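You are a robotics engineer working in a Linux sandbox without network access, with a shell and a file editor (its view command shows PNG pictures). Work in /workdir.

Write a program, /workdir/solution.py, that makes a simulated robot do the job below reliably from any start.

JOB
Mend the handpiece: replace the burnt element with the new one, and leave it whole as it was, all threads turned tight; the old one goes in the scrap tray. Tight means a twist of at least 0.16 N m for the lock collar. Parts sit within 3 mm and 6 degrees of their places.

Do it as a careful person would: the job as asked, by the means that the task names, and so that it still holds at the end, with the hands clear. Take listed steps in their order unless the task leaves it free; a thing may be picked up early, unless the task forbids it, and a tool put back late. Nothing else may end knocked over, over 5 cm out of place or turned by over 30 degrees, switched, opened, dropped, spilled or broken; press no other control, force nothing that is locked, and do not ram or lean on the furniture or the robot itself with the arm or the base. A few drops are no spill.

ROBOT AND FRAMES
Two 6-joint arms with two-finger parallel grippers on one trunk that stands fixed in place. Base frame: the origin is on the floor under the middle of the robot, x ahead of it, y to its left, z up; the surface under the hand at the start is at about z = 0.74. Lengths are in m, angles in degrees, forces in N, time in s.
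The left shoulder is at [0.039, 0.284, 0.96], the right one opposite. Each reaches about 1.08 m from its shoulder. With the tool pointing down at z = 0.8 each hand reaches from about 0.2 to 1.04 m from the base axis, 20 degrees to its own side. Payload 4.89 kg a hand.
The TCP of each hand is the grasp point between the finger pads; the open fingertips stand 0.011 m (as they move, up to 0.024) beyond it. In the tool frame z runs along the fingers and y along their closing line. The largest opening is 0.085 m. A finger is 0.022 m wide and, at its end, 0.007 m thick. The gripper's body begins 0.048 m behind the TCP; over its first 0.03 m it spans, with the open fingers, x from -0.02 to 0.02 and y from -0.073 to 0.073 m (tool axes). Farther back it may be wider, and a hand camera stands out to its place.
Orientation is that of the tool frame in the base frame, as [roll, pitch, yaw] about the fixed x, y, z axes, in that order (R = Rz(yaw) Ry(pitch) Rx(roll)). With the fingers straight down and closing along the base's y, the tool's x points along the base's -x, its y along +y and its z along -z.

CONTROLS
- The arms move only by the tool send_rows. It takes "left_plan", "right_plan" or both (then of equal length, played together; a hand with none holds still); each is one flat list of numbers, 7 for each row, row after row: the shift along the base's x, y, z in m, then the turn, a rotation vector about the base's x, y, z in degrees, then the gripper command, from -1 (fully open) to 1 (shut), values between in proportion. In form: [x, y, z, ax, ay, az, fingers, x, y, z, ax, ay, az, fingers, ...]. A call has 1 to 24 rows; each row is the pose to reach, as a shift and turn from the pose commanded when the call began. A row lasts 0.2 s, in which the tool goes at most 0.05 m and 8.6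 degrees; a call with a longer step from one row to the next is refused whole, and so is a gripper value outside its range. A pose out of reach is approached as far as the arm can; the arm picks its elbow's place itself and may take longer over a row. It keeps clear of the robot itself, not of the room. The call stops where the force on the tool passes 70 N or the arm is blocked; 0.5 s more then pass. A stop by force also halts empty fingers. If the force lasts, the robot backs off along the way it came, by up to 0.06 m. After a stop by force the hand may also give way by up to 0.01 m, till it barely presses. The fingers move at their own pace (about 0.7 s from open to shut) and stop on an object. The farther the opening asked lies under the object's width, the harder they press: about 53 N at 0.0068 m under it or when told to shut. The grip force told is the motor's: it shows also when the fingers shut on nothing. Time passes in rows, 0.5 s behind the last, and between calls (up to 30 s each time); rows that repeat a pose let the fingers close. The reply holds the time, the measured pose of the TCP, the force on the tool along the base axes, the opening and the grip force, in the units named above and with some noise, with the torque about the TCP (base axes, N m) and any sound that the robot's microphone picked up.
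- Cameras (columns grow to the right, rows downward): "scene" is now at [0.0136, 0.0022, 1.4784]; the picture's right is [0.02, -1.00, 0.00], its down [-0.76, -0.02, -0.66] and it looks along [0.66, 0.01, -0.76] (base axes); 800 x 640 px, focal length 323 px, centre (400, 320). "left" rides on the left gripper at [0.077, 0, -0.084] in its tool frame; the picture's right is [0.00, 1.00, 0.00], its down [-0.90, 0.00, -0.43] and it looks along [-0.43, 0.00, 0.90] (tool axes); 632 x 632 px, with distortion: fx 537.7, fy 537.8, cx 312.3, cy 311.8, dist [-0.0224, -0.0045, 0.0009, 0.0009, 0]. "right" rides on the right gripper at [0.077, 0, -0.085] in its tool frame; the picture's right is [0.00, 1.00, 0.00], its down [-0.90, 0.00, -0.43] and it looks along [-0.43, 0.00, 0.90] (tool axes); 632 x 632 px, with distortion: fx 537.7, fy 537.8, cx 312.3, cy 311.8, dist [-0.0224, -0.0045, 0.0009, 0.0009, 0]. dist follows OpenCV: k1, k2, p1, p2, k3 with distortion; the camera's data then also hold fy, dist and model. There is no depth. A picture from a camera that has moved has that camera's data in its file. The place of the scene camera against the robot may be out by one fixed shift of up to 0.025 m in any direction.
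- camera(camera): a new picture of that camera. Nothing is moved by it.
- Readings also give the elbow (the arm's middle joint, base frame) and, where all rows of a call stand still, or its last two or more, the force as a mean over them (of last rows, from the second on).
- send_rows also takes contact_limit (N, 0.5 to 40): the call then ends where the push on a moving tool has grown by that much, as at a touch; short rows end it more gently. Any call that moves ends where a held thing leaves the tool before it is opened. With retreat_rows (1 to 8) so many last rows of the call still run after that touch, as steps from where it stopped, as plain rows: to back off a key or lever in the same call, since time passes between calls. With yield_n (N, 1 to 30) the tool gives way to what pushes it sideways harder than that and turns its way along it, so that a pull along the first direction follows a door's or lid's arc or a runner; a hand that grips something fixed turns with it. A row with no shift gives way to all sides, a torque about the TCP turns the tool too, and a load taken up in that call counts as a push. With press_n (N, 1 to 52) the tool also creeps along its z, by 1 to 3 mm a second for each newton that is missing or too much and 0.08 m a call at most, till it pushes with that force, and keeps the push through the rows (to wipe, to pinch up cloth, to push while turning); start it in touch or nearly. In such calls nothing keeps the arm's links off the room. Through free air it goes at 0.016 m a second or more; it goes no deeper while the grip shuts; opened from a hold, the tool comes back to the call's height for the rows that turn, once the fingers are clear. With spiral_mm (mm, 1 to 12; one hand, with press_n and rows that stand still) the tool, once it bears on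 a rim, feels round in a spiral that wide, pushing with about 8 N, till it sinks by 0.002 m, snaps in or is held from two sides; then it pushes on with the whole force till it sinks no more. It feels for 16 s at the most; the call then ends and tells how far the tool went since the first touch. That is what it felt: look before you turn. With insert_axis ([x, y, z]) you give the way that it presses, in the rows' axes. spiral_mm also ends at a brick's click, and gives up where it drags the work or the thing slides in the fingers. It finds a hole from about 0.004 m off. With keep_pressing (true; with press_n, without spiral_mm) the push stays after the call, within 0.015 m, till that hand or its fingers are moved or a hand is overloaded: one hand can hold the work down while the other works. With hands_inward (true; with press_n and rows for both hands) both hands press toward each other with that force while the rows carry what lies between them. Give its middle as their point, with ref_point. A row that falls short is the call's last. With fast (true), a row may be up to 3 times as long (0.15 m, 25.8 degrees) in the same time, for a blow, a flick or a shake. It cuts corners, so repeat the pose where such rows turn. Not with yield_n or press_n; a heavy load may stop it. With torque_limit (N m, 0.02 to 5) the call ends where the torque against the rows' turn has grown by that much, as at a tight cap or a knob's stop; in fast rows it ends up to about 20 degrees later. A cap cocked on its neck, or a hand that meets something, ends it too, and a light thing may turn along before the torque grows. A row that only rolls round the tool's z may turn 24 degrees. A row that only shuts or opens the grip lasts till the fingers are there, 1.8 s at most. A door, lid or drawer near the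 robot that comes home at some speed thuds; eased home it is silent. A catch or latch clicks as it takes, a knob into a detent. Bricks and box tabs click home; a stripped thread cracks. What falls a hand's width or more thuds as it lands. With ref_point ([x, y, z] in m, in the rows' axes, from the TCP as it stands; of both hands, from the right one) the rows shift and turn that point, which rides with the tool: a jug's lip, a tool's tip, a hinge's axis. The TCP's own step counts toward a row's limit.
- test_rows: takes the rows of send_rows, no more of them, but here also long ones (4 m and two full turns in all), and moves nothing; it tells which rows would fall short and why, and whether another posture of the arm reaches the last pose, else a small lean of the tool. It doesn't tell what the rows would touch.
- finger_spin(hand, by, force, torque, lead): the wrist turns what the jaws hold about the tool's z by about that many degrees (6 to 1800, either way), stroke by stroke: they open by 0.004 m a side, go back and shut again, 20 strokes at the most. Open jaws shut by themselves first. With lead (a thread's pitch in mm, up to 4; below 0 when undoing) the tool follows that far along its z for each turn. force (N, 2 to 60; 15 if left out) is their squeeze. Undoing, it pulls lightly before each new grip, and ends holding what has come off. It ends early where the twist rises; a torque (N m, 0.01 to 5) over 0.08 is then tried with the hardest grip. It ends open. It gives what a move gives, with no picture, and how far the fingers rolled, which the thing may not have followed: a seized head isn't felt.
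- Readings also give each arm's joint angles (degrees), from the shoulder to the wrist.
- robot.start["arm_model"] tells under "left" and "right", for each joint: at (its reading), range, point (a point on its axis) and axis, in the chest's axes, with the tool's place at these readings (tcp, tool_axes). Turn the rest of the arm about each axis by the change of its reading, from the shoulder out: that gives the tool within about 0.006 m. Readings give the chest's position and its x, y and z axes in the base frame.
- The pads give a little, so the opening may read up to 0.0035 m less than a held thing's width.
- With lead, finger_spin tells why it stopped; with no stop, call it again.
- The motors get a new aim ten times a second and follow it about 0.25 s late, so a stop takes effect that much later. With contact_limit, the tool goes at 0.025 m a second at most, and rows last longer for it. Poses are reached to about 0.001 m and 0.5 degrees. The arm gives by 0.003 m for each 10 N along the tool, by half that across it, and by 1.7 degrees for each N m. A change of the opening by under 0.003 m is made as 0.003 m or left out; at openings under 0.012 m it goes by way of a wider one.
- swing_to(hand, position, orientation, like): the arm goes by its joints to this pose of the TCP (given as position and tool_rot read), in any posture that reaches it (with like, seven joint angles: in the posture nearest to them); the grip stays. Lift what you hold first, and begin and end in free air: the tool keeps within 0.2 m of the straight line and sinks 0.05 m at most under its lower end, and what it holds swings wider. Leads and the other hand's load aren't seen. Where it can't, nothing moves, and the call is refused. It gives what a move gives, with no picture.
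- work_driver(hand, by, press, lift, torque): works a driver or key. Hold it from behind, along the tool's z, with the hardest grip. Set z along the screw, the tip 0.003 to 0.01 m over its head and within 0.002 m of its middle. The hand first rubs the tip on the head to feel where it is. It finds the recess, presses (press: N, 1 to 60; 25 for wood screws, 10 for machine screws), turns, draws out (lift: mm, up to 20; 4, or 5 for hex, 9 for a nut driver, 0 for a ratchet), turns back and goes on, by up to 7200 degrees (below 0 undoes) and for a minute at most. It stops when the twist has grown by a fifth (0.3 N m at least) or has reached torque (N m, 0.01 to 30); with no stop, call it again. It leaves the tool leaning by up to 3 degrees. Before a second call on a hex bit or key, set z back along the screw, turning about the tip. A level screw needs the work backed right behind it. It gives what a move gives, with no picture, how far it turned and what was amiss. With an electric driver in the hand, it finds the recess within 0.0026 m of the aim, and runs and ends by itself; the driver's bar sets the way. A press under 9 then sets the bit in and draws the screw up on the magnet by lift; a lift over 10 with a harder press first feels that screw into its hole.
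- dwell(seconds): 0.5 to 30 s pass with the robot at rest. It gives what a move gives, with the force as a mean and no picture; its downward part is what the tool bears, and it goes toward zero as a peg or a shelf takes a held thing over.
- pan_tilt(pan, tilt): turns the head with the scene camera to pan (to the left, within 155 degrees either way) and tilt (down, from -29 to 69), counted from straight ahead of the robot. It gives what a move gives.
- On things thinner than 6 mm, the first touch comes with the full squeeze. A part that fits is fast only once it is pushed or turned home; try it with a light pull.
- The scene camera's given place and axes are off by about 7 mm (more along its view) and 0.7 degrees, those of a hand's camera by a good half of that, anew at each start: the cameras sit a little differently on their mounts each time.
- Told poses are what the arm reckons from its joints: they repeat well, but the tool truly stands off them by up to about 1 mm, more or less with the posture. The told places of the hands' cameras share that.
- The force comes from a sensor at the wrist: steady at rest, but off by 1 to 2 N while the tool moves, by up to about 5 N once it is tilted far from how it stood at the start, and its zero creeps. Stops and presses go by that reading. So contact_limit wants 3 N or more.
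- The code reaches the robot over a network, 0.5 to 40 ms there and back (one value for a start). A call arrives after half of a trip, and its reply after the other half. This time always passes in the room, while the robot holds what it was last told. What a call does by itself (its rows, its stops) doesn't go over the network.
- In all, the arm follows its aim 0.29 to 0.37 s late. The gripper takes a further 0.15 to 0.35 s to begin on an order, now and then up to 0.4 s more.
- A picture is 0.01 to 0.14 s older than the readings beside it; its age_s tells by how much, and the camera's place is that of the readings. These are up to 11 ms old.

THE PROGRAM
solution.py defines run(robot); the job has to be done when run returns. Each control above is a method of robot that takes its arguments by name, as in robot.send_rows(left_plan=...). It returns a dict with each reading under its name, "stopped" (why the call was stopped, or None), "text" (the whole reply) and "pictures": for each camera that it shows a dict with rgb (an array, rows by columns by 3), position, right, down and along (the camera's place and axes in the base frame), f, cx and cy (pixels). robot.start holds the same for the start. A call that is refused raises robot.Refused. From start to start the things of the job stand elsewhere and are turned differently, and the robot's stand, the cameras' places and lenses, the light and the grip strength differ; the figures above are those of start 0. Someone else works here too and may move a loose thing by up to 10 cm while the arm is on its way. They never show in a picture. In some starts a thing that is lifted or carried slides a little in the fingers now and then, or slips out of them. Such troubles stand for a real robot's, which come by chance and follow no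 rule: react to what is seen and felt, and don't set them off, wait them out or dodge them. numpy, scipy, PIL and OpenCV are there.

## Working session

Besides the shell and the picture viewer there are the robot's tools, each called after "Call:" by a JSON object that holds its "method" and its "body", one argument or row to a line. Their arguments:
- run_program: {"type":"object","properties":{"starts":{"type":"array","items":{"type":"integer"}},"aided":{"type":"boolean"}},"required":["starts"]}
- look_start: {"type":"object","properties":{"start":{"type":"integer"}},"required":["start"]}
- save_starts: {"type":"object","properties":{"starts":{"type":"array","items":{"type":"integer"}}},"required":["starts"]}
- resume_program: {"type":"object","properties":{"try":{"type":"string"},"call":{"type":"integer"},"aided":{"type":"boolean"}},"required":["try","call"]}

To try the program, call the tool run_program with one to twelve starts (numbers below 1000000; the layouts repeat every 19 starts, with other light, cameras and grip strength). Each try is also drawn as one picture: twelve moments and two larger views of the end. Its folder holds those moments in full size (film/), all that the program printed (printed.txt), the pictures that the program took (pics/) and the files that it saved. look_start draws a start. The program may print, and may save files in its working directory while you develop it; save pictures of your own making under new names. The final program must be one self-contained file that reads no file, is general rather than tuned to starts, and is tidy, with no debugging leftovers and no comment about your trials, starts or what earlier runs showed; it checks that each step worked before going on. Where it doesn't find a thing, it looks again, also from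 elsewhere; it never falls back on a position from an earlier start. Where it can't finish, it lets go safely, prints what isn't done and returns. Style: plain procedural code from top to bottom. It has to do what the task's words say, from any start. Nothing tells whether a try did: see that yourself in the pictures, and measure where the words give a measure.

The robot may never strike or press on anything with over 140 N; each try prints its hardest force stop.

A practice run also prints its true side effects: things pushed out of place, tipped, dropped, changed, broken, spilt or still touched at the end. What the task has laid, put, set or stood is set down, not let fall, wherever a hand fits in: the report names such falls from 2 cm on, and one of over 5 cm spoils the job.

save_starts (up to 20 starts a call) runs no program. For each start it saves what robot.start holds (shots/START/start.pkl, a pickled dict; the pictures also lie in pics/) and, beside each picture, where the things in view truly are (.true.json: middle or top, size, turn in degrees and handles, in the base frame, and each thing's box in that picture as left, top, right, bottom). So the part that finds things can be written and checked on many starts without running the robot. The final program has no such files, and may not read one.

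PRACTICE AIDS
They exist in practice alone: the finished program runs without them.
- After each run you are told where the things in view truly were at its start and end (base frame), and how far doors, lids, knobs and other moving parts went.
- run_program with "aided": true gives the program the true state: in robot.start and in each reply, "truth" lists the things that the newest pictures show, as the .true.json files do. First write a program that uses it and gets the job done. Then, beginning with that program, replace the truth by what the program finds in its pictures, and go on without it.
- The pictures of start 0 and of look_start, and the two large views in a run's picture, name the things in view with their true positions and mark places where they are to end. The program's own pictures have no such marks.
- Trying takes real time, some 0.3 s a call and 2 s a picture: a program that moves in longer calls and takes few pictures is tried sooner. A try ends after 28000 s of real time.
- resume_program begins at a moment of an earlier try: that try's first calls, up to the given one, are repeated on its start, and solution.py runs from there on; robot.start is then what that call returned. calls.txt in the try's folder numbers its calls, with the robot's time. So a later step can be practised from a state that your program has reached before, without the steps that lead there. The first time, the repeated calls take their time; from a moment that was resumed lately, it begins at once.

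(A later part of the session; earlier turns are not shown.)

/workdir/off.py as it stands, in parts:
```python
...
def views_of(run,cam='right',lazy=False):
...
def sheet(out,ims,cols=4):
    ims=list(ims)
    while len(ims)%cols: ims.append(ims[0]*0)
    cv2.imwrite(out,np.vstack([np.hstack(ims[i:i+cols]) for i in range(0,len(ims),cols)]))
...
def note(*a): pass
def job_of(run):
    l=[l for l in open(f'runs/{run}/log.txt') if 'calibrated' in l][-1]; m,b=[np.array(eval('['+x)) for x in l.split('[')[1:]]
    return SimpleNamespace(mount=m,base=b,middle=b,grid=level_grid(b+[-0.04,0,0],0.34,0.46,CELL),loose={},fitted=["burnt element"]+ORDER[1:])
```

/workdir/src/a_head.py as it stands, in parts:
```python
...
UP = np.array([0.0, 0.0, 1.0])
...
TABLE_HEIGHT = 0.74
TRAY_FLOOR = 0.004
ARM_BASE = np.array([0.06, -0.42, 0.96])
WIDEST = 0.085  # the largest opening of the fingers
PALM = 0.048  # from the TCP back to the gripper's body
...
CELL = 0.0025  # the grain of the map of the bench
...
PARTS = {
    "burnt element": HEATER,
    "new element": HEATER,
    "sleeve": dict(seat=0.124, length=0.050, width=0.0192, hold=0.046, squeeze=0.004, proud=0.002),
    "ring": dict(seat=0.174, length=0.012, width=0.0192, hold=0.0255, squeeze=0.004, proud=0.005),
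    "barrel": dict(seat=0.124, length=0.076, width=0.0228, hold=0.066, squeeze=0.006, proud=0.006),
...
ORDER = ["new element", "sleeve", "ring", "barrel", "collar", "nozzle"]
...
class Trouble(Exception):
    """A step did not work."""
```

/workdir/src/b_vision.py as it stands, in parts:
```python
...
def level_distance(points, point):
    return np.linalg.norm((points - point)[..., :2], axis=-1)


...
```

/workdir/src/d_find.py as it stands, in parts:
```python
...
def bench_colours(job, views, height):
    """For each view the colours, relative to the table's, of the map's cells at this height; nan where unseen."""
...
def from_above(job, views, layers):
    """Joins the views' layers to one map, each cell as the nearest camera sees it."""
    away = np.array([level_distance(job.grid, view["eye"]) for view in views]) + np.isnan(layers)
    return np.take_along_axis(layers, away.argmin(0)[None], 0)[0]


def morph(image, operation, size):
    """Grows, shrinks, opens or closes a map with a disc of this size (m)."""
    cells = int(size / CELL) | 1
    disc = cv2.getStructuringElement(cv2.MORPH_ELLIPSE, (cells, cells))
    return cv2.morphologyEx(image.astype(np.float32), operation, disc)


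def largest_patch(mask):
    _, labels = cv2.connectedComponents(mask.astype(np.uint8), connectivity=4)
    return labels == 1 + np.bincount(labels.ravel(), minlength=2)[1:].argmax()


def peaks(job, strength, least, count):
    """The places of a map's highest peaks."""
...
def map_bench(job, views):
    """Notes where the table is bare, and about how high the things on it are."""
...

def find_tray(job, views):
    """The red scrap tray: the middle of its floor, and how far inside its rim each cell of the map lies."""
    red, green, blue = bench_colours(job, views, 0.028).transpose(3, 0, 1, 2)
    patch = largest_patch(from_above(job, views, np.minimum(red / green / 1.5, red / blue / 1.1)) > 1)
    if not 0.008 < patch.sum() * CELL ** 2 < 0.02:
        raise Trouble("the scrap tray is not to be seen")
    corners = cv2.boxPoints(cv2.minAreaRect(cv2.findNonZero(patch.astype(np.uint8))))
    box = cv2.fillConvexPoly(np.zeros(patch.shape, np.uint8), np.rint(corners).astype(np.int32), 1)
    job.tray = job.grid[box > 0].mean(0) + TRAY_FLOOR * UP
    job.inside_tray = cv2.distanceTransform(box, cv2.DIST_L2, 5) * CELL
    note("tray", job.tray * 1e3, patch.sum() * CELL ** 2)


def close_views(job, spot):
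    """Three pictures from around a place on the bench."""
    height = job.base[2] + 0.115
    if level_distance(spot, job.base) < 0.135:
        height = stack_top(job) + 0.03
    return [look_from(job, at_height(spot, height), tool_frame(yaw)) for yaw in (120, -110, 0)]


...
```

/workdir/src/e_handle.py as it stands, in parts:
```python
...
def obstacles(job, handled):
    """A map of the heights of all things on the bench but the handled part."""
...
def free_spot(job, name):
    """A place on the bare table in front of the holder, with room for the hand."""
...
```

```bash
cd /workdir && cat src/e_handle.py src/f_task.py
```

```text
# ---------------------------------------------------------------- choosing grasps and places

def obstacles(job, handled):
    """A map of the heights of all things on the bench but the handled part."""
    heights = job.relief.astype(np.float32)
    heights[job.inside_tray > 0] = 0.028
    heights[job.inside_tray > 0.008] = TRAY_FLOOR
    top = max(height for height, _ in stacked([name for name in job.fitted if name != handled])["rims"]) * MM
    discs = [(job.base, 0.04, 0.052), (job.base, 0.022, top)]
    for name, (foot, axis) in job.loose.items():
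        if name != handled:
            discs += [(foot + along * axis, radius_of(name) + 0.002, extent_of(name, foot, axis)[1] - job.base[2])
                      for along in np.linspace(0, PARTS[name]["length"], 6)]
    for centre, radius, height in discs:
        heights = np.maximum(heights, height * (level_distance(job.grid, centre) < radius))
    return heights, morph(heights, cv2.MORPH_DILATE, 0.03)


def hand_points(position, tool, gap):
    """Points that fill the fingers, the gripper, its camera and the wrist."""
    def block(*spans):
        lines = [np.linspace(low, high, int((high - low) / 0.012) + 2) for low, high in spans]
        return np.stack(np.meshgrid(*lines), -1).reshape(-1, 3)

    tip, inner = tip_length(gap), gap / 2
    half = np.vstack([block((-0.011, 0.011), (inner, inner + 0.008), (tip - 0.02, tip)),
                      block((-0.012, 0.012), (inner, inner + 0.02), (tip - 0.04, tip - 0.02)),
                      block((-0.02, 0.02), (0, min(inner + 0.045, 0.075)), (-0.08, tip - 0.04)),
                      block((-0.04, 0.04), (0, 0.045), (-0.29, -0.08)),
                      block((0.04, 0.1), (0, 0.03), (-0.125, -0.072))])
    wrist = position - 0.242 * tool[:, 2]
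    bearing = np.arctan2(*(wrist - ARM_BASE)[1::-1]) - np.arcsin(min(1, 0.133 / level_distance(wrist, ARM_BASE)))
    across = np.array([-np.sin(bearing), np.cos(bearing), 0])
    joint = wrist + 0.1 * unit(np.cross(across, tool[:, 2]))
    underside = block((-0.06, 0.06), (-0.18, 0.06), (-0.06, -0.06)) @ turn_about(UP, np.degrees(bearing)).T
    return np.vstack([position + np.vstack([half, half * [1, -1, 1]]) @ tool.T, joint + underside])


def crowding(job, maps, position, tool, gap):
    """How much the hand is in the way of things in this pose: the overlap in mm, and a little for coming near."""
    points = hand_points(position, tool, gap) - job.grid[0, 0]
    cells = tuple(np.clip(np.rint(points[:, :2] / CELL).astype(int), 0, np.array(job.grid.shape[:2]) - 1).T)
    overlap, near = (max(0, (heights[cells] - points[:, 2]).max()) / MM for heights in maps)
    return overlap + min(2, near / 10)


def upright_tilt(axis_in_hand):
    """The tilt of the hand at which a part that is held like this stands upright."""
    return np.degrees(np.arctan2(-axis_in_hand[0], -axis_in_hand[2]))


def placing_tilt(name, axis_in_hand):
    """The tilt at which a held part is put down: upright if it can be, else lying. The burnt element is laid."""
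    tilt = upright_tilt(axis_in_hand)
    laid = abs(tilt) > (90 - STEEPEST if name == "burnt element" else STEEPEST)
    return tilt - np.copysign(90, tilt) * laid, laid


def grasps(name, foot, axis):
    """The ways to grip a part in this pose, each as (cost, position, tool)."""
    part, floor = PARTS[name], extent_of(name, foot, axis)[0] + 0.0015
    low, high, _, _ = min(SHAPES[name]["cones"], key=lambda cone: abs((cone[2] + cone[3]) * MM - part["width"]))
    for yaw in range(-135, 210, 15):
        closing = tool_frame(yaw)[:, 1]
        if abs(closing @ axis) > 0.14:
            continue
        square = Rotation.from_rotvec(np.cross(closing, unit(closing - (closing @ axis) * axis))).as_matrix()
        for tilt in range(-60, 61, 15):
            tool = square @ tool_frame(yaw, tilt)
            cost = abs(yaw) / 400 + abs(tilt) / 120
            final_tilt, laid = placing_tilt(name, axis @ tool)
            if axis[2] > 0.995 and tilt == 0 and name != "burnt element":
                yield cost, foot + part["hold"] * UP, tool
            elif abs(final_tilt) <= STEEPEST:
                cost += (4 if laid == (name == "burnt element") else 9) + abs(final_tilt + 30) / 40
                for share in (0.2, 0.5, 0.8):
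                    point = foot + axis * (low + share * (high - low)) * MM
                    depth = min(0.01, (point[2] - floor - 0.011 * abs(tool[2, 0])) / -tool[2, 2])
                    if depth > 0.0025:
                        yield (cost + 2 * abs(share - 0.5) + 250 * (0.01 - depth),
                               point + (depth - tip_length(part["width"])) * tool[:, 2], tool)


def first_within_reach(job, choices):
    """The cheapest of some (cost, position, tool, ...) that the arm can get to."""
    for choice in sorted(choices, key=lambda choice: choice[0])[:40]:
        if within_reach(job, choice[1], choice[2]):
            note("choice", choice[0], yaw_of(choice[2]), np.degrees(np.arcsin(-choice[2][2, 0])))
            return choice[1:]
    raise Trouble("the hand can't get to the place")


def free_spot(job, name):
    """A place on the bare table in front of the holder, with room for the hand."""
    room = cv2.distanceTransform(job.bare.astype(np.uint8), cv2.DIST_L2, 5) * CELL - 0.05
    room = np.minimum(room, level_distance(job.grid, job.tray) - 0.12)
    for other in job.loose:
        if other != name:
            room = np.minimum(room, level_distance(job.grid, middle_of(job, other)) - 0.09)
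    away = np.linalg.norm((job.grid - job.base - [-0.17, 0, 0]) * [4, 1, 0], axis=2)
    return peak_of(job.grid, 20 * np.minimum(room, 0) - away)


# ---------------------------------------------------------------- handling loose parts

def grip(job, name, foot, axis=UP):
    """Closes the fingers on a part and notes how it sits in them."""
    set_gap(job, PARTS[name]["width"] - PARTS[name]["squeeze"])
    note("grip", name, job.reading["right_opening"] * 1e3, job.reading["right_finger_force"], job.reading["right_force"])
    position, tool = hand_pose(job)
    job.held, job.foot_in_hand, job.axis_in_hand = name, (foot - position) @ tool * [1, 0, 1], axis @ tool
    check_grip(job)


def let_go(job):
    job.held = None
    set_gap(job, min(WIDEST, job.reading["right_opening"] + 0.014))


def reach_for(job, name, position, tool, top):
    """Brings the open fingers down round a part whose top is at this height."""
    job.gap = PARTS[name]["width"] + 0.012
    travel(job, at_height(position, max(top + 0.036, position[2] + 0.01)), tool)
    if (lower(job, position[2] + 0.006, 4, 0.0025) or lower(job, position[2], 4, 0.001)) \
            and hand_height(job) > position[2] + 0.0025:
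        job.blocked.append((position, tool))
        raise Trouble(f"something is in the way of the fingers at the {name}")


def take_hold(job, name, foot, axis):
    """Grips a part in the way that best suits its pose and its surroundings."""
    maps, poses = obstacles(job, name), [(foot, axis)]
    if name in EITHER_WAY_UP:
        poses.append((foot + PARTS[name]["length"] * axis, -axis))
    choices = []
    for pose in poses:
        for cost, position, tool in grasps(name, *pose):
            cost += crowding(job, maps, position, tool, PARTS[name]["width"] + 0.012)
            cost += 8 * sum(level_distance(position, place) < 0.02 and np.linalg.norm(turn_between(tool, turned)) < 0.4
                            for place, turned in job.blocked)
            choices.append((cost, position, tool, pose))
    position, tool, pose = first_within_reach(job, choices)
    reach_for(job, name, position, tool, extent_of(name, *pose)[1])
    grip(job, name, *pose)


def check_hold(job):
    """Looks at the held part and allows for its having slid along the fingers. Tells whether it sits straight."""
    view, (position, tool) = snapshot(job), hand_pose(job)
    foot, frame = position + tool @ job.foot_in_hand, frame_along(tool @ job.axis_in_hand)
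    best, slide = 0.0, 0.0
    for start in np.arange(-0.01, 0.0101, 0.002):
        shift, share = fit([view], SHAPES[job.held], lambda x: (foot + tool @ (x + start * UP), frame, job.mount),
                           [0.00002, 0.0005, 0.001], (4, 3, 2))
        if share - 10 * abs(start + shift[2]) > best:
            best, slide = share - 10 * abs(start + shift[2]), start + shift[2]
    note("hold", job.held, best, slide * 1e3)
    if best > 0.3 and abs(slide) > 0.001:
        job.foot_in_hand = job.foot_in_hand + slide * UP
    return best > 0.3


def set_down(job, spot):
    """Stands or lays the held part with its middle over this spot."""
    name = job.held
    maps, (tilt, laid), choices = obstacles(job, name), placing_tilt(name, job.axis_in_hand), []
    for yaw in range(-135, 210, 15):
        tool = tool_frame(yaw, tilt)
        foot, axis = tool @ job.foot_in_hand, tool @ job.axis_in_hand
        fingertips = tip_length(0) * tool[2, 2] - 0.011 * abs(tool[2, 0])
        position = at_height(spot - foot - axis * PARTS[name]["length"] / 2,
                             spot[2] - min(extent_of(name, foot, axis)[0], fingertips))
        cost = crowding(job, maps, position, tool, PARTS[name]["width"] + 0.014) + abs(yaw - yaw_of(job.tool)) / 400
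        choices.append((cost, position, tool))
    position, tool = first_within_reach(job, choices)
    travel(job, position + 0.035 * UP, tool)
    if not lower(job, position[2] - 0.012, 3, 0.0012) or hand_height(job) > position[2] + 0.012:
        raise Trouble(f"the {name} can't be set down there")
    note("set", name, (hand_height(job) - position[2]) * 1e3)
    foot, axis = hand_pose(job)[0] + tool @ job.foot_in_hand, tool @ job.axis_in_hand if laid else UP
    job.loose[name] = (foot + (spot[2] - extent_of(name, foot, axis)[0]) * UP, axis)
    let_go(job)
    move(job, job.aim + 0.05 * UP, step=0.015)


def park(job):
    set_down(job, free_spot(job, job.held))


def pick_up(job, name):
    """Looks at a loose part, grips it and lifts it."""
    if name not in job.loose or not spot_part(job, close_views(job, middle_of(job, name)), name, *job.loose[name]):
        job.lost = name
        raise Trouble(f"the {name} is not where it was")
    take_hold(job, name, *job.loose[name])
    move(job, job.aim + 0.03 * UP, step=0.008)


def fetch(job, name):
    """Ends with the part held straight from above; one that can't be taken so is first stood on the table."""
    for _ in range(5):
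        pick_up(job, name)
        if abs(upright_tilt(job.axis_in_hand)) < 3:
            return
        park(job)
    raise Trouble(f"the {name} can't be stood upright")


# ---------------------------------------------------------------- working on the handpiece

def seat_of(job, name):
    return job.base + PARTS[name]["seat"] * UP


def pull_free(job):
    """Pulls the held part off its seat, but never so hard that the holder would lift."""
    rest, start = upward_force(job), hand_height(job)
    for _ in range(24):
        nudge(job, 0.0012)
        load = rest - upward_force(job)
        if load > 28:
            break
        if hand_height(job) - start > 0.007 and load < 3:
            return
    nudge(job, start - job.aim[2])
    raise Trouble(f"the {job.held} does not come off")


def lift_clear(job):
    move(job, at_height(job.aim, max(job.aim[2], stack_top(job) - (job.tool @ job.foot_in_hand)[2]) + 0.012), step=0.01)


def feel_palm(job):
    """Lowers the open hand round the collar until its palm meets the barrel. Returns the lowest place of the TCP."""
    lowest = stack_top(job) - PALM
    job.gap = PARTS["collar"]["width"] + 0.012
    move(job, at_height(job.base, max(job.aim[2], lowest + 0.012)), tool_frame(0))
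    if not lower(job, lowest + 0.005, 4, 0.003):
        lower(job, lowest - 0.004, 3, 0.0008)
    if abs(hand_height(job) - lowest) > 0.003:
        raise Trouble("the hand can't get round the collar")
    return at_height(job.base, hand_height(job) + 0.0005)


def grip_collar(job, position, yaw, lift=0.0):
    move(job, position + 0.006 * UP)
    roll(job, yaw - yaw_of(job.tool))
    move(job, position, tool_frame(yaw))
    grip(job, "collar", seat_of(job, "collar") + lift * UP)


def unscrew_collar(job, lift):
    """Turns the collar, which stands this far over its seat, until it follows a light pull."""
    lowest = feel_palm(job)
    for stroke in range(8):
        grip_collar(job, lowest, -120, lift + stroke * STROKE_RISE)
        roll(job, 20, STROKE_RISE * 20 / STROKE, 5)
        roll(job, STROKE - 20, STROKE_RISE * (1 - 20 / STROKE))
        start = hand_height(job)
        nudge(job, 0.0035)
        note("stroke", (hand_height(job) - start) * 1e3, upward_force(job))
        if hand_height(job) - start > 0.002:
            return
        nudge(job, -0.0035)
        let_go(job)
    raise Trouble("the collar does not come off")


def screw_collar(job):
    """Runs the collar down its thread and turns it tight."""
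    lowest = feel_palm(job)
    for stroke in range(7):
        grip_collar(job, lowest + (STROKE_RISE + 0.0012 * (stroke == 0)) * UP, 180)
        nudge(job, -0.0012 * (stroke == 0))
        stiff = roll(job, -STROKE, -STROKE_RISE, 14, torque_limit=0.1)
        let_go(job)
        if stiff:
            break
    note("stiff", stroke * 300 + 180 - yaw_of(job.tool))
    grip_collar(job, lowest, 90)
    rest, twists = job.reading["right_torque"][2], [0.0, 0.0]
    while np.mean(twists[-2:]) < TIGHT and twists[-1] < 2 * TIGHT:
        if len(twists) > 60:
            raise Trouble("the collar does not get tight")
        roll(job, -2)
        twists.append(job.reading["right_torque"][2] - rest)
    note("tight", rest, np.array(twists[2:]))
    let_go(job)
    offset = top_part_offset(job, follow_handpiece(job))
    if offset is None or offset[2] > 0.002:
        raise Trouble("the collar has jammed before its seat")


def take_off(job):
    """Ends with the topmost part of the handpiece in the hand."""
    name = job.fitted[-1]
    offset = top_part_offset(job, follow_handpiece(job))
    lift = 0.0 if offset is None or offset[2] < 0.0015 else offset[2]
    foot = seat_of(job, name) + lift * UP
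    if name == "collar":
        unscrew_collar(job, lift)
    elif name == "burnt element":
        take_hold(job, name, foot, UP)
    else:
        reach_for(job, name, foot + PARTS[name]["hold"] * UP, tool_frame(0), stack_top(job) + lift)
        grip(job, name, foot)
    pull_free(job)
    job.fitted.pop()
    lift_clear(job)


def strip(job, count):
    """Takes parts off the handpiece and stands them on the table until only so many are left."""
    while len(job.fitted) > count:
        take_off(job)
        park(job)


def put_on(job):
    """Lowers the held part into its place; where it catches on an edge, it is lifted and tried a little aside."""
    name, tool = job.held, tool_frame(0)
    beside = at_height(job.base, stack_top(job) + 0.025) + [0.022, 0, 0]
    travel(job, beside - tool @ job.foot_in_hand, tool)
    if not check_hold(job) and name not in job.regripped:
        job.regripped.add(name)
        raise Trouble(f"the {name} sits askew in the fingers")
    seated = seat_of(job, name) - tool @ job.foot_in_hand
    move(job, at_height(seated, job.aim[2]), tool)
    move(job, at_height(seated, job.aim[2] - 0.013), tool)
    asides = [(0.0007, angle) for angle in range(0, 720, 144)] + [(0.0014, angle) for angle in range(0, 1080, 135)]
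    for radius, angle in asides:
        lower(job, seated[2] - 0.008, 9 if name == "nozzle" else 3.5, 0.0012)
        note("lowered", name, (hand_pose(job)[0] - seated) * 1e3, job.reading["right_force"])
        if hand_height(job) - seated[2] < PARTS[name]["proud"]:
            let_go(job)
            job.fitted.append(name)
            del job.loose[name]
            return
        nudge(job, 0.003)
        send(job, [(at_height(seated, job.aim[2] + 0.001) + turn_about(UP, angle) @ [radius, 0, 0], tool)] * 2)
    raise Trouble(f"the {name} does not go into its place")


def press_home(job, open_fits):
    """Presses on the top part with the shut fingers until it is home and only so many fits are left open."""
    error = feel_top(job)
    level, rest, start = hand_height(job) - error, upward_force(job), job.aim[2]
    for _ in range(30):
        if upward_force(job) - rest > 40 or job.open_fits <= open_fits and hand_height(job) - level < 0.0007:
            break
        nudge(job, -0.0014)
    error = hand_height(job) - level
    note("pressed", job.fitted[-1], (start - level) * 1e3, error * 1e3, upward_force(job) - rest, job.open_fits)
    nudge(job, start + 0.005 - job.aim[2])
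    if abs(error) > 0.0009:
        job.sound = len(job.fitted) - 1 if job.fitted[-1] == "nozzle" else 0
        raise Trouble(f"the {ORDER[job.sound]} does not go home")


def secure(job):
    """Fastens the part that has just been put on, and checks its seat."""
    name = job.fitted[-1]
    if name == "collar":
        screw_collar(job)
    elif name == "nozzle":
        press_home(job, 0)
    elif name in ("ring", "barrel") and abs(feel_top(job)) > 0.0013:
        job.sound = ORDER.index("sleeve")
        raise Trouble(f"the {name} is not at its height")


# ---------------------------------------------------------------- the job

def take_apart(job):
    strip(job, 1)


def in_tray(job, name):
    foot, axis = job.loose[name]
    ends = (foot, foot + PARTS[name]["length"] * axis)
    return all(job.inside_tray.flat[level_distance(job.grid, end).argmin()] > 0.002 and end[2] < job.tray[2] + 0.02
               for end in ends)


def scrap_burnt_element(job):
    name = "burnt element"
    for _ in range(5):
        if name in take_stock(job):
            raise Trouble("the burnt element is not to be seen")
        if name in job.fitted:
            take_off(job)
        elif in_tray(job, name):
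            return
        else:
            pick_up(job, name)
        set_down(job, job.tray if placing_tilt(name, job.axis_in_hand)[1] else free_spot(job, name))
    raise Trouble("the burnt element does not stay in the scrap tray")


def rebuild(job):
    """Fits the parts in their order. Those above the last one known to sit well come off again first."""
    while job.sound < len(ORDER):
        strip(job, job.sound)
        if job.sound in (1, 2) and job.open_fits > 1:
            press_home(job, 1)
            job.open_fits = 1 + (job.reading.get("heard") or "").count("pop")
        follow_handpiece(job)
        fetch(job, ORDER[job.sound])
        if job.sound == 0:
            job.open_fits = 2
        put_on(job)
        secure(job)
        job.sound += 1
        if job.sound > 2 and job.open_fits > (job.sound < len(ORDER)):
            job.sound = 2
            raise Trouble("the new element has sprung out of its socket")


def check_result(job):
    offset = top_part_offset(job, follow_handpiece(job))
    if offset is None or np.linalg.norm(offset) > 0.0025:
        raise Trouble("the nozzle is not in its place")
    scrap_burnt_element(job)


def free_hand(job):
    """Puts down whatever is held and raises the hand."""
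    job.aim, job.tool = hand_pose(job)
    if job.held and job.held not in job.fitted:
        lift_clear(job)
        park(job)
    else:
        let_go(job)
    move(job, at_height(job.aim, max(job.aim[2], job.base[2] + 0.28)), step=0.02)


def recover(job):
    """After a trouble, frees the hand and finds out where the parts are."""
    free_hand(job)
    if job.reference is None:
        return
    if job.fitted[-1:] == [job.lost]:
        job.fitted.pop()
    missing = take_stock(job)
    if job.lost in missing and len(job.fitted) == (ORDER.index(job.lost) if job.lost in ORDER else 0):
        job.fitted.append(job.lost)
        job.loose.pop(job.lost, None)
    job.lost = None


def carry_out(job, step):
    """Does a step of the job, putting things right and going on after each trouble. Tells whether it got done."""
    upset = False
    while job.troubles < 12:
        try:
            if upset:
                recover(job)
            step(job)
            return True
        except (Trouble, job.robot.Refused) as trouble:
            print(f"Trouble: {trouble}.")
            note("TROUBLE", trouble)
            job.troubles, upset = job.troubles + 1, True
    return False


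def withdraw(job):
    """Leaves the hand empty and clear of the work."""
    for _ in range(3):
        try:
            free_hand(job)
            job.gap = WIDEST
            travel(job, job.base + [-0.12, -0.1, 0.4], tool_frame(0))
            return
        except (Trouble, job.robot.Refused) as trouble:
            print(f"Trouble: {trouble}.")


def run(robot):
    job = SimpleNamespace(
        robot=robot, reading=robot.start, gap=WIDEST,
        mount=np.zeros(6),  # the error of the hand camera's mount
        base=np.array([0.6, 0, TABLE_HEIGHT]),  # where the handpiece's axis meets the table
        fitted=["burnt element"] + ORDER[1:],  # the parts on the handle
        sound=0,  # how many parts have been refitted and checked
        open_fits=0,  # how many push fits are not home
        loose={},  # foot and axis of each part on the bench
        held=None, lost=None, reference=None, blocked=[], regripped=set(), troubles=0)
    job.aim, job.tool = hand_pose(job)
    steps = [("finding the handpiece", find_handpiece),
             ("finding the scrap tray and the new element", look_over_bench),
             ("taking the handpiece apart", take_apart),
             ("laying the burnt element in the scrap tray", scrap_burnt_element),
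             ("rebuilding the handpiece with the new element", rebuild),
             ("the last check", check_result)]
    while steps and carry_out(job, steps[0][1]):
        steps.pop(0)
    withdraw(job)
    print("Not done: " + "; ".join(words for words, _ in steps) + "." if steps else "The handpiece is mended.")
```

```bash
cd /workdir && ls runs | tail -30 && cat runs/021_start17/log.txt && cat t7.py && cat rec.py x1.py ev.py snd.py ana.py; nproc; free -g
```

```text
014_start2
014_start3
014_start4
014_start5
014_start6
014_start7
014_start8
016_start10
016_start9
017_start10
017_start11
017_start12
017_start13
017_start14
017_start15
017_start16
017_start17
017_start18
017_start19
017_start20
017_start3
018_start20
019_start20
020_start1
020_start15
020_start17
020_start8
021_start17
021_start20
021_start3
6 scan 0.471 [0.61 0.01 0.74]
21 mount [  4.5    1.97   2.89   4.7  -10.66  -4.96] [605.77   8.75 740.12] 0.732
26 felt 0.179
26 calibrated [0.004502501135292335, 0.0020468263308385443, 0.0027245038016416364, 0.004697291104924344, -0.01066265584639757, -0.0049599956617432] [0.6057739102818176, 0.008752834645129123, 0.7403]
45 TROUBLE the scrap tray is not to be seen
67 TROUBLE the scrap tray is not to be seen
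87 TROUBLE the scrap tray is not to be seen
109 TROUBLE the scrap tray is not to be seen
129 TROUBLE the scrap tray is not to be seen
151 TROUBLE the scrap tray is not to be seen
171 TROUBLE the scrap tray is not to be seen
193 TROUBLE the scrap tray is not to be seen
213 TROUBLE the scrap tray is not to be seen
235 TROUBLE the scrap tray is not to be seen
255 TROUBLE the scrap tray is not to be seen
277 TROUBLE the scrap tray is not to be seen
from off import *
ims=[];ims2=[]
for s in (1,8,15,17):
    run=f'020_start{s}'; job=job_of(run); V=views_of(run)[6:12]
    c=from_above(job,V,0)
    r,g,b=c.transpose(2,0,1)
    lg=np.log(c); rough=(cv2.dilate(lg,np.ones((3,3)))-cv2.erode(lg,np.ones((3,3)))).max(2)
    plain=(abs(g/r-1)<0.06)&(abs(b/r-1)<0.15)&(rough<0.25)&(r>0.5)
    ims.append(np.clip(c*[150,130,90],0,255)[::-1,::-1,::-1].astype(np.uint8))
    ims2.append((np.stack([abs(b/r-1)<0.15,abs(g/r-1)<0.06,rough<0.25],-1)*255)[::-1,::-1].astype(np.uint8))
sheet('v/a.png',ims+ims2,4)

# ---- development recorder ----
import json as _json
class _Rec:
    def __init__(s, robot):
        s._r = robot; s.start = robot.start; s.Refused = robot.Refused; s.f = open('rec.jsonl', 'w'); s.n = 0; s.truth = {}
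        s._log('start', {}, robot.start)
    def _log(s, name, kw, r):
        for t in r.get('truth', []):
            if 'centre' in t: s.truth[t['name']] = t
            elif 'top' in t: s.truth[t['name'] + ' top'] = t
        d = {k: v for k, v in r.items() if k not in ('pictures', 'text', 'arm_model')}
        d['extra'] = [l for l in r.get('text', '').split('\n') if not l.startswith(('left', 'right', 'chest', 'head', 'clock'))]
        d['pics'] = list(r.get('pictures', {}))
        s.f.write(_json.dumps({'n': s.n, 'call': name, 'kw': {k: (v if 'plan' not in k else [len(v) // 7] + list(v[-7:])) for k, v in kw.items()}, 'r': d}, default=lambda o: np.asarray(o).tolist()) + '\n'); s.f.flush()
    def __getattr__(s, name):
        fn = getattr(s._r, name)
        def call(**kw):
            r = fn(**kw); s.n += 1; _N[0] = s.n; s._log(name, kw, r); return r
        return call
_run = run
def run(robot):
    _run(_Rec(robot))

def run(robot):
    job = SimpleNamespace(robot=robot, reading=robot.start, gap=WIDEST, held=None, mount=np.zeros(6), open_fits=0, sound=6,
                          base=np.array([0.6, 0, TABLE_HEIGHT]), fitted=["burnt element"]+ORDER[1:])
    job.aim, job.tool = hand_pose(job)
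    find_handpiece(job); job.middle=job.base
    survey(job)
    top_part_offset(job, follow_handpiece(job))
import sys,glob
from ana import *
def events(run,thr=0.0017):
    L=load(run); last={}; pose=None; out=[]
    for c in L:
        r=c['r']
        if 'right_position' in r:
            pose=(np.array(r['right_position']),Rot.from_euler('xyz',r['right_tool_rot'],degrees=True)); g=r['right_finger_force']>5; clock=r['clock']
        for t in r.get('truth',[]):
            if 'centre' not in t: continue
            p=np.array(t['centre']); rel=pose[1].inv().apply(p-pose[0]); n=t['name']; tl=t.get('tilt',0) or 0
            if n in last:
                p0,rel0,tl0,g0,n0=last[n]
                near=np.linalg.norm(rel0)<0.04 and g0 and g
                dw=np.linalg.norm(p-p0); dh=np.linalg.norm(rel-rel0)
                if (min(dw,dh) if near else dw)>thr or abs(tl-tl0)>1:
                    out.append(f"  {n0}-{c['n']} t{clock:.0f} {n}: "+(f"in hand {np.round(rel0*1e3,1)}->{np.round(rel*1e3,1)}" if near else f"world {p0}->{p}")+f" tilt {tl0}->{tl} {[k for k in c['kw'] if 'plan' not in k]}")
            last[n]=(p,rel,tl,g,c['n'])
    return out
if __name__=='__main__':
  for pat in sys.argv[1:]:
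    for d in sorted(glob.glob('runs/'+pat)):
        print(d); print('\n'.join(events(d[5:])[:12]))
import sys,glob
from ana import *
for d in sorted(glob.glob('runs/'+sys.argv[1])):
    L=load(d[5:]); notes=[(int(l.split()[0]),' '.join(l.split()[1:3])) for l in open(d+'/log.txt') if l.split()[1] in('grip',)]
    out=[]
    for c in L:
        h=c['r'].get('heard')
        if h:
            last=[n for k,n in notes if k<=c['n']][-1:] or ['']
            out.append(f"{c['n']}:{h}@{last[0][5:8]}"+('S' if 'spiral_mm' in c['kw'] else '')+('' if c['r'].get('right_opening',1)>0.003 else 'P'))
    print(d[9:],' '.join(out))
import json,sys,numpy as np
from scipy.spatial.transform import Rotation as Rot
PARTS=['air nozzle','lock collar','steel barrel','guide ring','mica sleeve','burnt element','new element']
def load(run): return [json.loads(l) for l in open(f'runs/{run}/rec.jsonl')]
def line(c,names=()):
    r=c['r']; s=f"{c['n']} {c['call'][:6]}"
    kw=c['kw']
    for k,v in kw.items():
        if 'plan' in k: s+=f" {k[0]}{v[0]}({v[1]*1e3:.1f},{v[2]*1e3:.1f},{v[3]*1e3:.1f}|{v[6]:.0f})"
        else: s+=f" {k[:5]}={v}"
    if 'right_position' in r:
        s+=f" t{r['clock']:.0f} {r['right_position']} {r['right_tool_rot']} F{r['right_force']} Tz{r['right_torque'][2]} o{r['right_opening']*1e3:.1f} g{r['right_finger_force']:.0f}".replace(', ',',')
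    s+=' '+' '.join(e[:150].split('; the commanded')[0].replace('the force on the tool changed by as much as was asked','touch').replace(' (right hand)','') for e in r['extra'] if e!='taken')
    for t in r.get('truth',[]):
        if any(n in t['name'] for n in names) and 'centre' in t: s+=f" <{t['name'].split()[-1][:4]} {t['centre']} y{t.get('yaw')} t{t.get('tilt')}>".replace(', ',',')
    return s
if __name__=='__main__':
    L=load(sys.argv[1]); a,b=int(sys.argv[2]),int(sys.argv[3])
    for c in L[a:b+1]: print(line(c,sys.argv[4:]))
2
               total        used        free      shared  buff/cache   available
Mem:               3           0           3           0           0           3
Swap:              0           0           0
```

```bash
cd /workdir && cat > t8.py <<'E'
from off import *
ims=[];ims2=[]
for run in ['020_start1','020_start8','020_start15','021_start17','021_start20','021_start3']:
    job=job_of(run); V=views_of(run)[6:12]
    L=bench_colours(job,V,0.028)
    c=np.stack([from_above(job,V,L[...,k]) for k in range(3)],-1)
    t=V[0]['truth'].get('scrap tray') or V[5]['truth']['scrap tray']
    d=level_distance(job.grid,np.array(t['centre']))<0.04
    r,g,b=c[d].T
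    print(run,t,np.nanpercentile(r/g,[5,50,95]),np.nanpercentile(r/b,[5,50,95]),np.nanpercentile(r,[5,50,95]))
    ims.append(np.clip(np.nan_to_num(c)*[150,130,90],0,255)[::-1,::-1,::-1].astype(np.uint8))
    ims2.append(np.clip(np.nan_to_num(np.stack([c[...,0]/c[...,1]]*3,-1)-0.5)*128,0,255)[::-1,::-1].astype(np.uint8))
sheet('v/a.png',ims[:3]+ims2[:3]+ims[3:]+ims2[3:],3)
E
python t8.py
```

```text
020_start1 {'name': 'scrap tray', 'centre': [0.538, 0.086, 0.754], 'size': [0.13, 0.1, 0.028], 'yaw': -118.0, 'tilt': 0, 'foot_top_z': [0.74, 0.768]} [1.36 1.5  1.66] [1.05 1.17 1.3 ] [0.98 1.08 1.16]
020_start8 {'name': 'scrap tray', 'centre': [0.577, 0.238, 0.754], 'size': [0.13, 0.1, 0.028], 'yaw': -99.0, 'tilt': 0, 'foot_top_z': [0.74, 0.768]} [1.36 1.49 1.59] [1.05 1.16 1.25] [0.97 1.06 1.14]
020_start15 {'name': 'scrap tray', 'centre': [0.541, 0.068, 0.754], 'size': [0.13, 0.1, 0.028], 'yaw': -119.0, 'tilt': 0, 'foot_top_z': [0.74, 0.768]} [1.42 1.55 1.66] [1.11 1.22 1.31] [0.94 1.05 1.13]
021_start17 {'name': 'scrap tray', 'centre': [0.598, 0.182, 0.754], 'size': [0.13, 0.1, 0.028], 'yaw': -83.0, 'tilt': 0, 'foot_top_z': [0.74, 0.768]} [1.38 1.5  1.59] [1.07 1.18 1.26] [0.97 1.07 1.17]
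021_start20 {'name': 'scrap tray', 'centre': [0.538, 0.086, 0.754], 'size': [0.13, 0.1, 0.028], 'yaw': -118.0, 'tilt': 0, 'foot_top_z': [0.74, 0.768]} [1.38 1.51 1.65] [1.07 1.18 1.3 ] [0.99 1.09 1.18]
021_start3 {'name': 'scrap tray', 'centre': [0.57, 0.11, 0.754], 'size': [0.13, 0.1, 0.028], 'yaw': -86.0, 'tilt': 0, 'foot_top_z': [0.74, 0.768]} [1.34 1.47 1.57] [1.04 1.15 1.24] [0.99 1.08 1.17]
```

View /workdir/v/a.png

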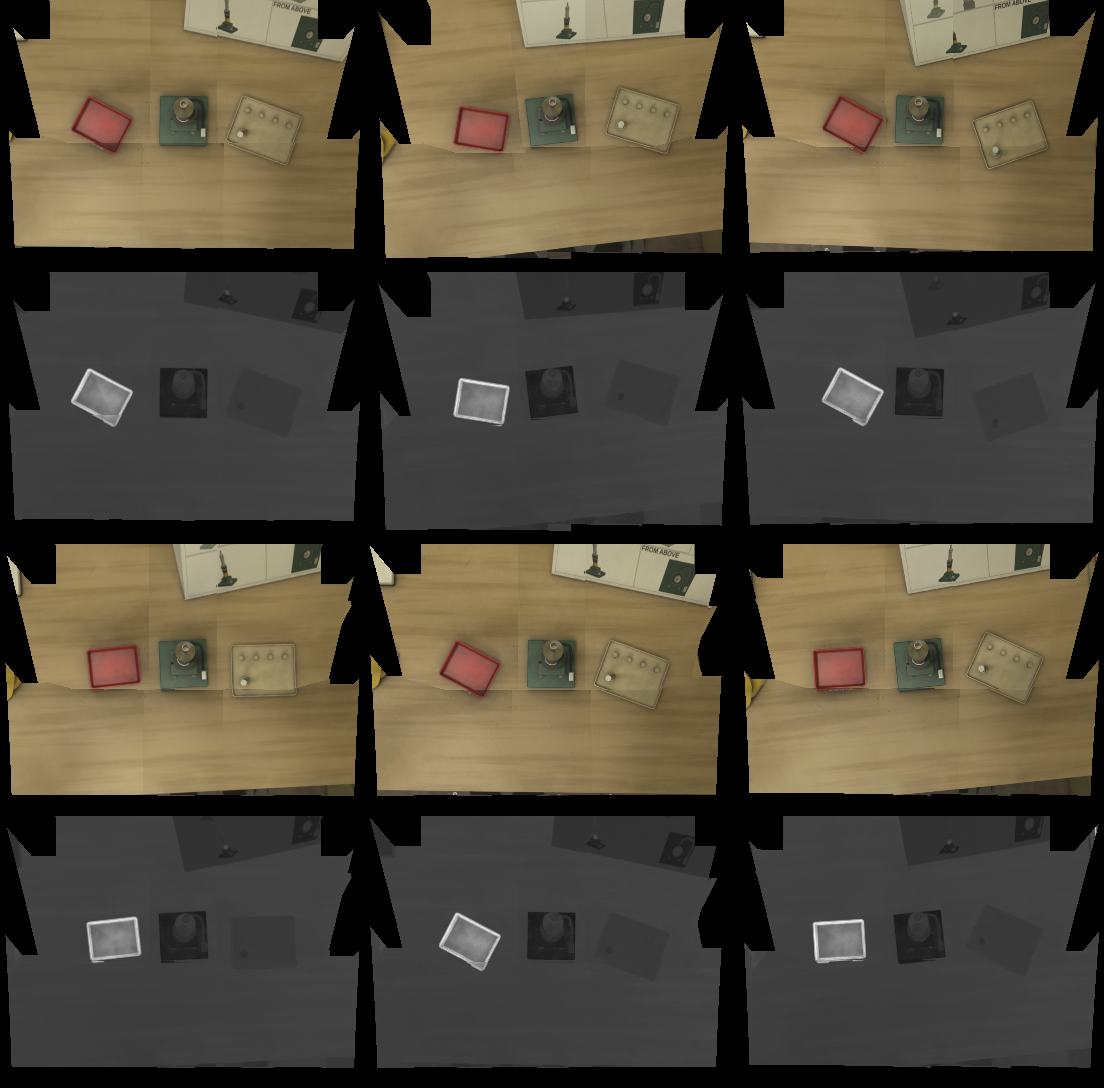

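```bash
cd /workdir && python - <<'E'
import re
s=open('src/d_find.py').read()
old=s[s.index('def find_tray'):s.index('def close_views')]
new='''def find_tray(job, views):
    """The red scrap tray: the middle of its floor, and how far inside its rim each cell of the map lies."""
    red, green, _ = bench_colours(job, views, TRAY_RIM).transpose(3, 0, 1, 2)
    best = 0.007
    for redness in (*(red / green), from_above(job, views, red / green)):
        patch = largest_patch(redness > 1.25)
        cut_off = np.isnan(redness[morph(patch, cv2.MORPH_DILATE, 0.008) > 0]).any()
        if best < patch.sum() * CELL ** 2 < 0.02 and not cut_off:
            pass
    patch = largest_patch(from_above(job, views, red / green) > 1.25)
    if not 0.007 < patch.sum() * CELL ** 2 < 0.02:
        raise Trouble("the scrap tray is not to be seen")
    corners = cv2.boxPoints(cv2.minAreaRect(cv2.findNonZero(patch.astype(np.uint8))))
    box = cv2.fillConvexPoly(np.zeros(patch.shape, np.uint8), np.rint(corners).astype(np.int32), 1)
    job.tray = job.grid[box > 0].mean(0) + TRAY_FLOOR * UP
    job.inside_tray = cv2.distanceTransform(box, cv2.DIST_L2, 5) * CELL
    note("tray", job.tray * 1e3, patch.sum() * CELL ** 2)


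'''
new=new[:new.index('    best = 0.007')]+new[new.index('    patch = largest_patch(from_above'):]
new=new.replace("from_above(job, views, red / green) > 1.25","np.fmin.reduce(red / green) > 1.25")
s=s.replace(old,new); open('src/d_find.py','w').write(s)
s=open('src/a_head.py').read().replace("TRAY_FLOOR = 0.004\n","TRAY_FLOOR = 0.004\nTRAY_RIM = 0.028\n"); open('src/a_head.py','w').write(s)
s=open('src/e_handle.py').read().replace("> 0] = 0.028","> 0] = TRAY_RIM"); open('src/e_handle.py','w').write(s)
E
cat > t8.py <<'E'
from off import *
import off
off.note=lambda *a: print('  ',*a)
ims=[];ims2=[]
for run in ['020_start1','020_start8','020_start15','021_start17','021_start20','021_start3']:
    job=job_of(run); V=views_of(run)[6:12]
    L=bench_colours(job,V,0.028)
    c=np.stack([from_above(job,V,L[...,k]) for k in range(3)],-1)
    T={}
    for v in V: T.update(v['truth'])
    print(run,T['scrap tray']['centre'],T['new element']['centre'])
    map_bench(job,V); find_tray(job,V)
    blue = bench_colours(job, V, TRAY_FLOOR + PARTS["new element"]["length"])[..., 2]
    white = np.where(np.isfinite(blue).sum(0) > 1, np.nan_to_num(blue, nan=9).min(0), 1)
    sp=peaks(job, morph(np.maximum(white, 1), cv2.MORPH_TOPHAT, 0.03), 0.05, 4)
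    job.loose['new element']=(sp[0]+TRAY_FLOOR*UP,UP)
    for n in ORDER[:0:-1]:
        p=free_spot(job,n); job.loose[n]=(p,UP); print('   park',n,p-job.base)
    h=obstacles(job,'x')[0]
    im=np.clip(np.nan_to_num(c)*[150,130,90],0,255); im[(job.inside_tray>0)&(job.inside_tray<0.004)]=255
    ims.append(im[::-1,::-1,::-1].astype(np.uint8))
    ims2.append(cv2.applyColorMap(np.clip(np.sqrt(h/0.27)*255,0,255)[::-1,::-1].astype(np.uint8),cv2.COLORMAP_JET))
sheet('v/a.png',ims[:3]+ims2[:3]+ims[3:]+ims2[3:],3)
E
python t8.py
```

```text
020_start1 [0.538, 0.086, 0.754] [0.515, -0.264, 0.779]
   tray [538.14  84.76 743.9 ] 0.0127375
   peak [ 769.39 -253.99  739.9 ] 0.4951964
   peak [ 721.89 -328.99  739.9 ] 0.4294709
   peak [ 804.39 -251.49  739.9 ] 0.42855048
   peak [ 731.89 -256.49  739.9 ] 0.388336
   park nozzle [-0.17  0.    0.  ]
   park collar [-0.17 -0.09  0.  ]
   park barrel [-0.17  0.09  0.  ]
   park ring [-0.17 -0.18  0.  ]
   park sleeve [-0.17  0.18  0.  ]
020_start8 [0.577, 0.238, 0.754] [0.586, -0.112, 0.779]
   tray [573.78 238.28 743.8 ] 0.012725
   peak [897.53  53.28 739.8 ] 0.6626417
   peak [857.53  68.28 739.8 ] 0.4333201
   peak [767.53  65.78 739.8 ] 0.41664058
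   peak [ 585.03 -109.22  739.8 ] 0.31717333
   park nozzle [-0.17  0.    0.  ]
   park collar [-0.17 -0.09  0.  ]
   park barrel [-0.17  0.09  0.  ]
   park ring [-0.17 -0.18  0.  ]
   park sleeve [-0.17  0.18  0.  ]
020_start15 [0.541, 0.068, 0.754] [0.47, -0.291, 0.779]
   tray [539.66  68.36 743.7 ] 0.01269375
   peak [ 849.66 -119.14  739.7 ] 0.45430404
   peak [ 732.16 -304.14  739.7 ] 0.36787805
   peak [ 719.66 -269.14  739.7 ] 0.35510036
   peak [ 817.16 -151.64  739.7 ] 0.3391548
   park nozzle [-0.17  0.    0.  ]
   park collar [-0.17 -0.09  0.  ]
   park barrel [-0.17  0.09  0.  ]
   park ring [-0.17  0.18  0.  ]
   park sleeve [-0.17 -0.18  0.  ]
021_start17 [0.598, 0.182, 0.754] [0.559, -0.144, 0.779]
   tray [594.7  181.93 744.3 ] 0.012637500000000001
   peak [903.27 -33.75 740.3 ] 0.5437675
   peak [ 783.27 -136.25  740.3 ] 0.3757703
   peak [765.77 -18.75 740.3 ] 0.3283915
   peak [763.27 -71.25 740.3 ] 0.30312443
   park nozzle [-0.17  0.    0.  ]
   park collar [-0.17 -0.09  0.  ]
   park barrel [-0.17  0.09  0.  ]
   park ring [-0.17 -0.18  0.  ]
   park sleeve [-0.17  0.18  0.  ]
021_start20 [0.538, 0.086, 0.754] [0.515, -0.264, 0.779]
   tray [537.07  85.11 743.8 ] 0.012762500000000001
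   peak [ 729.16 -250.94  739.8 ] 0.37432802
   peak [ 736.66 -318.44  739.8 ] 0.34571013
   peak [ 849.16 -218.44  739.8 ] 0.31087726
   peak [ 846.66 -260.94  739.8 ] 0.28992775
   park nozzle [-0.17  0.    0.  ]
   park collar [-0.17 -0.09  0.  ]
   park barrel [-0.17  0.09  0.  ]
   park ring [-0.17 -0.18  0.  ]
   park sleeve [-0.17  0.18  0.  ]
021_start3 [0.57, 0.11, 0.754] [0.567, -0.248, 0.779]
   tray [566.63 108.42 743.9 ] 0.012925
   peak [ 784.1  -124.08  739.9 ] 0.5058516
   peak [751.6  -99.08 739.9 ] 0.48409075
   peak [ 879.1  -234.08  739.9 ] 0.4069793
   peak [ 761.6  -206.58  739.9 ] 0.36220077
   park nozzle [-0.17  0.    0.  ]
   park collar [-0.17 -0.09  0.  ]
   park barrel [-0.17  0.09  0.  ]
   park ring [-0.17 -0.18  0.  ]
   park sleeve [-0.17  0.18  0.  ]
```

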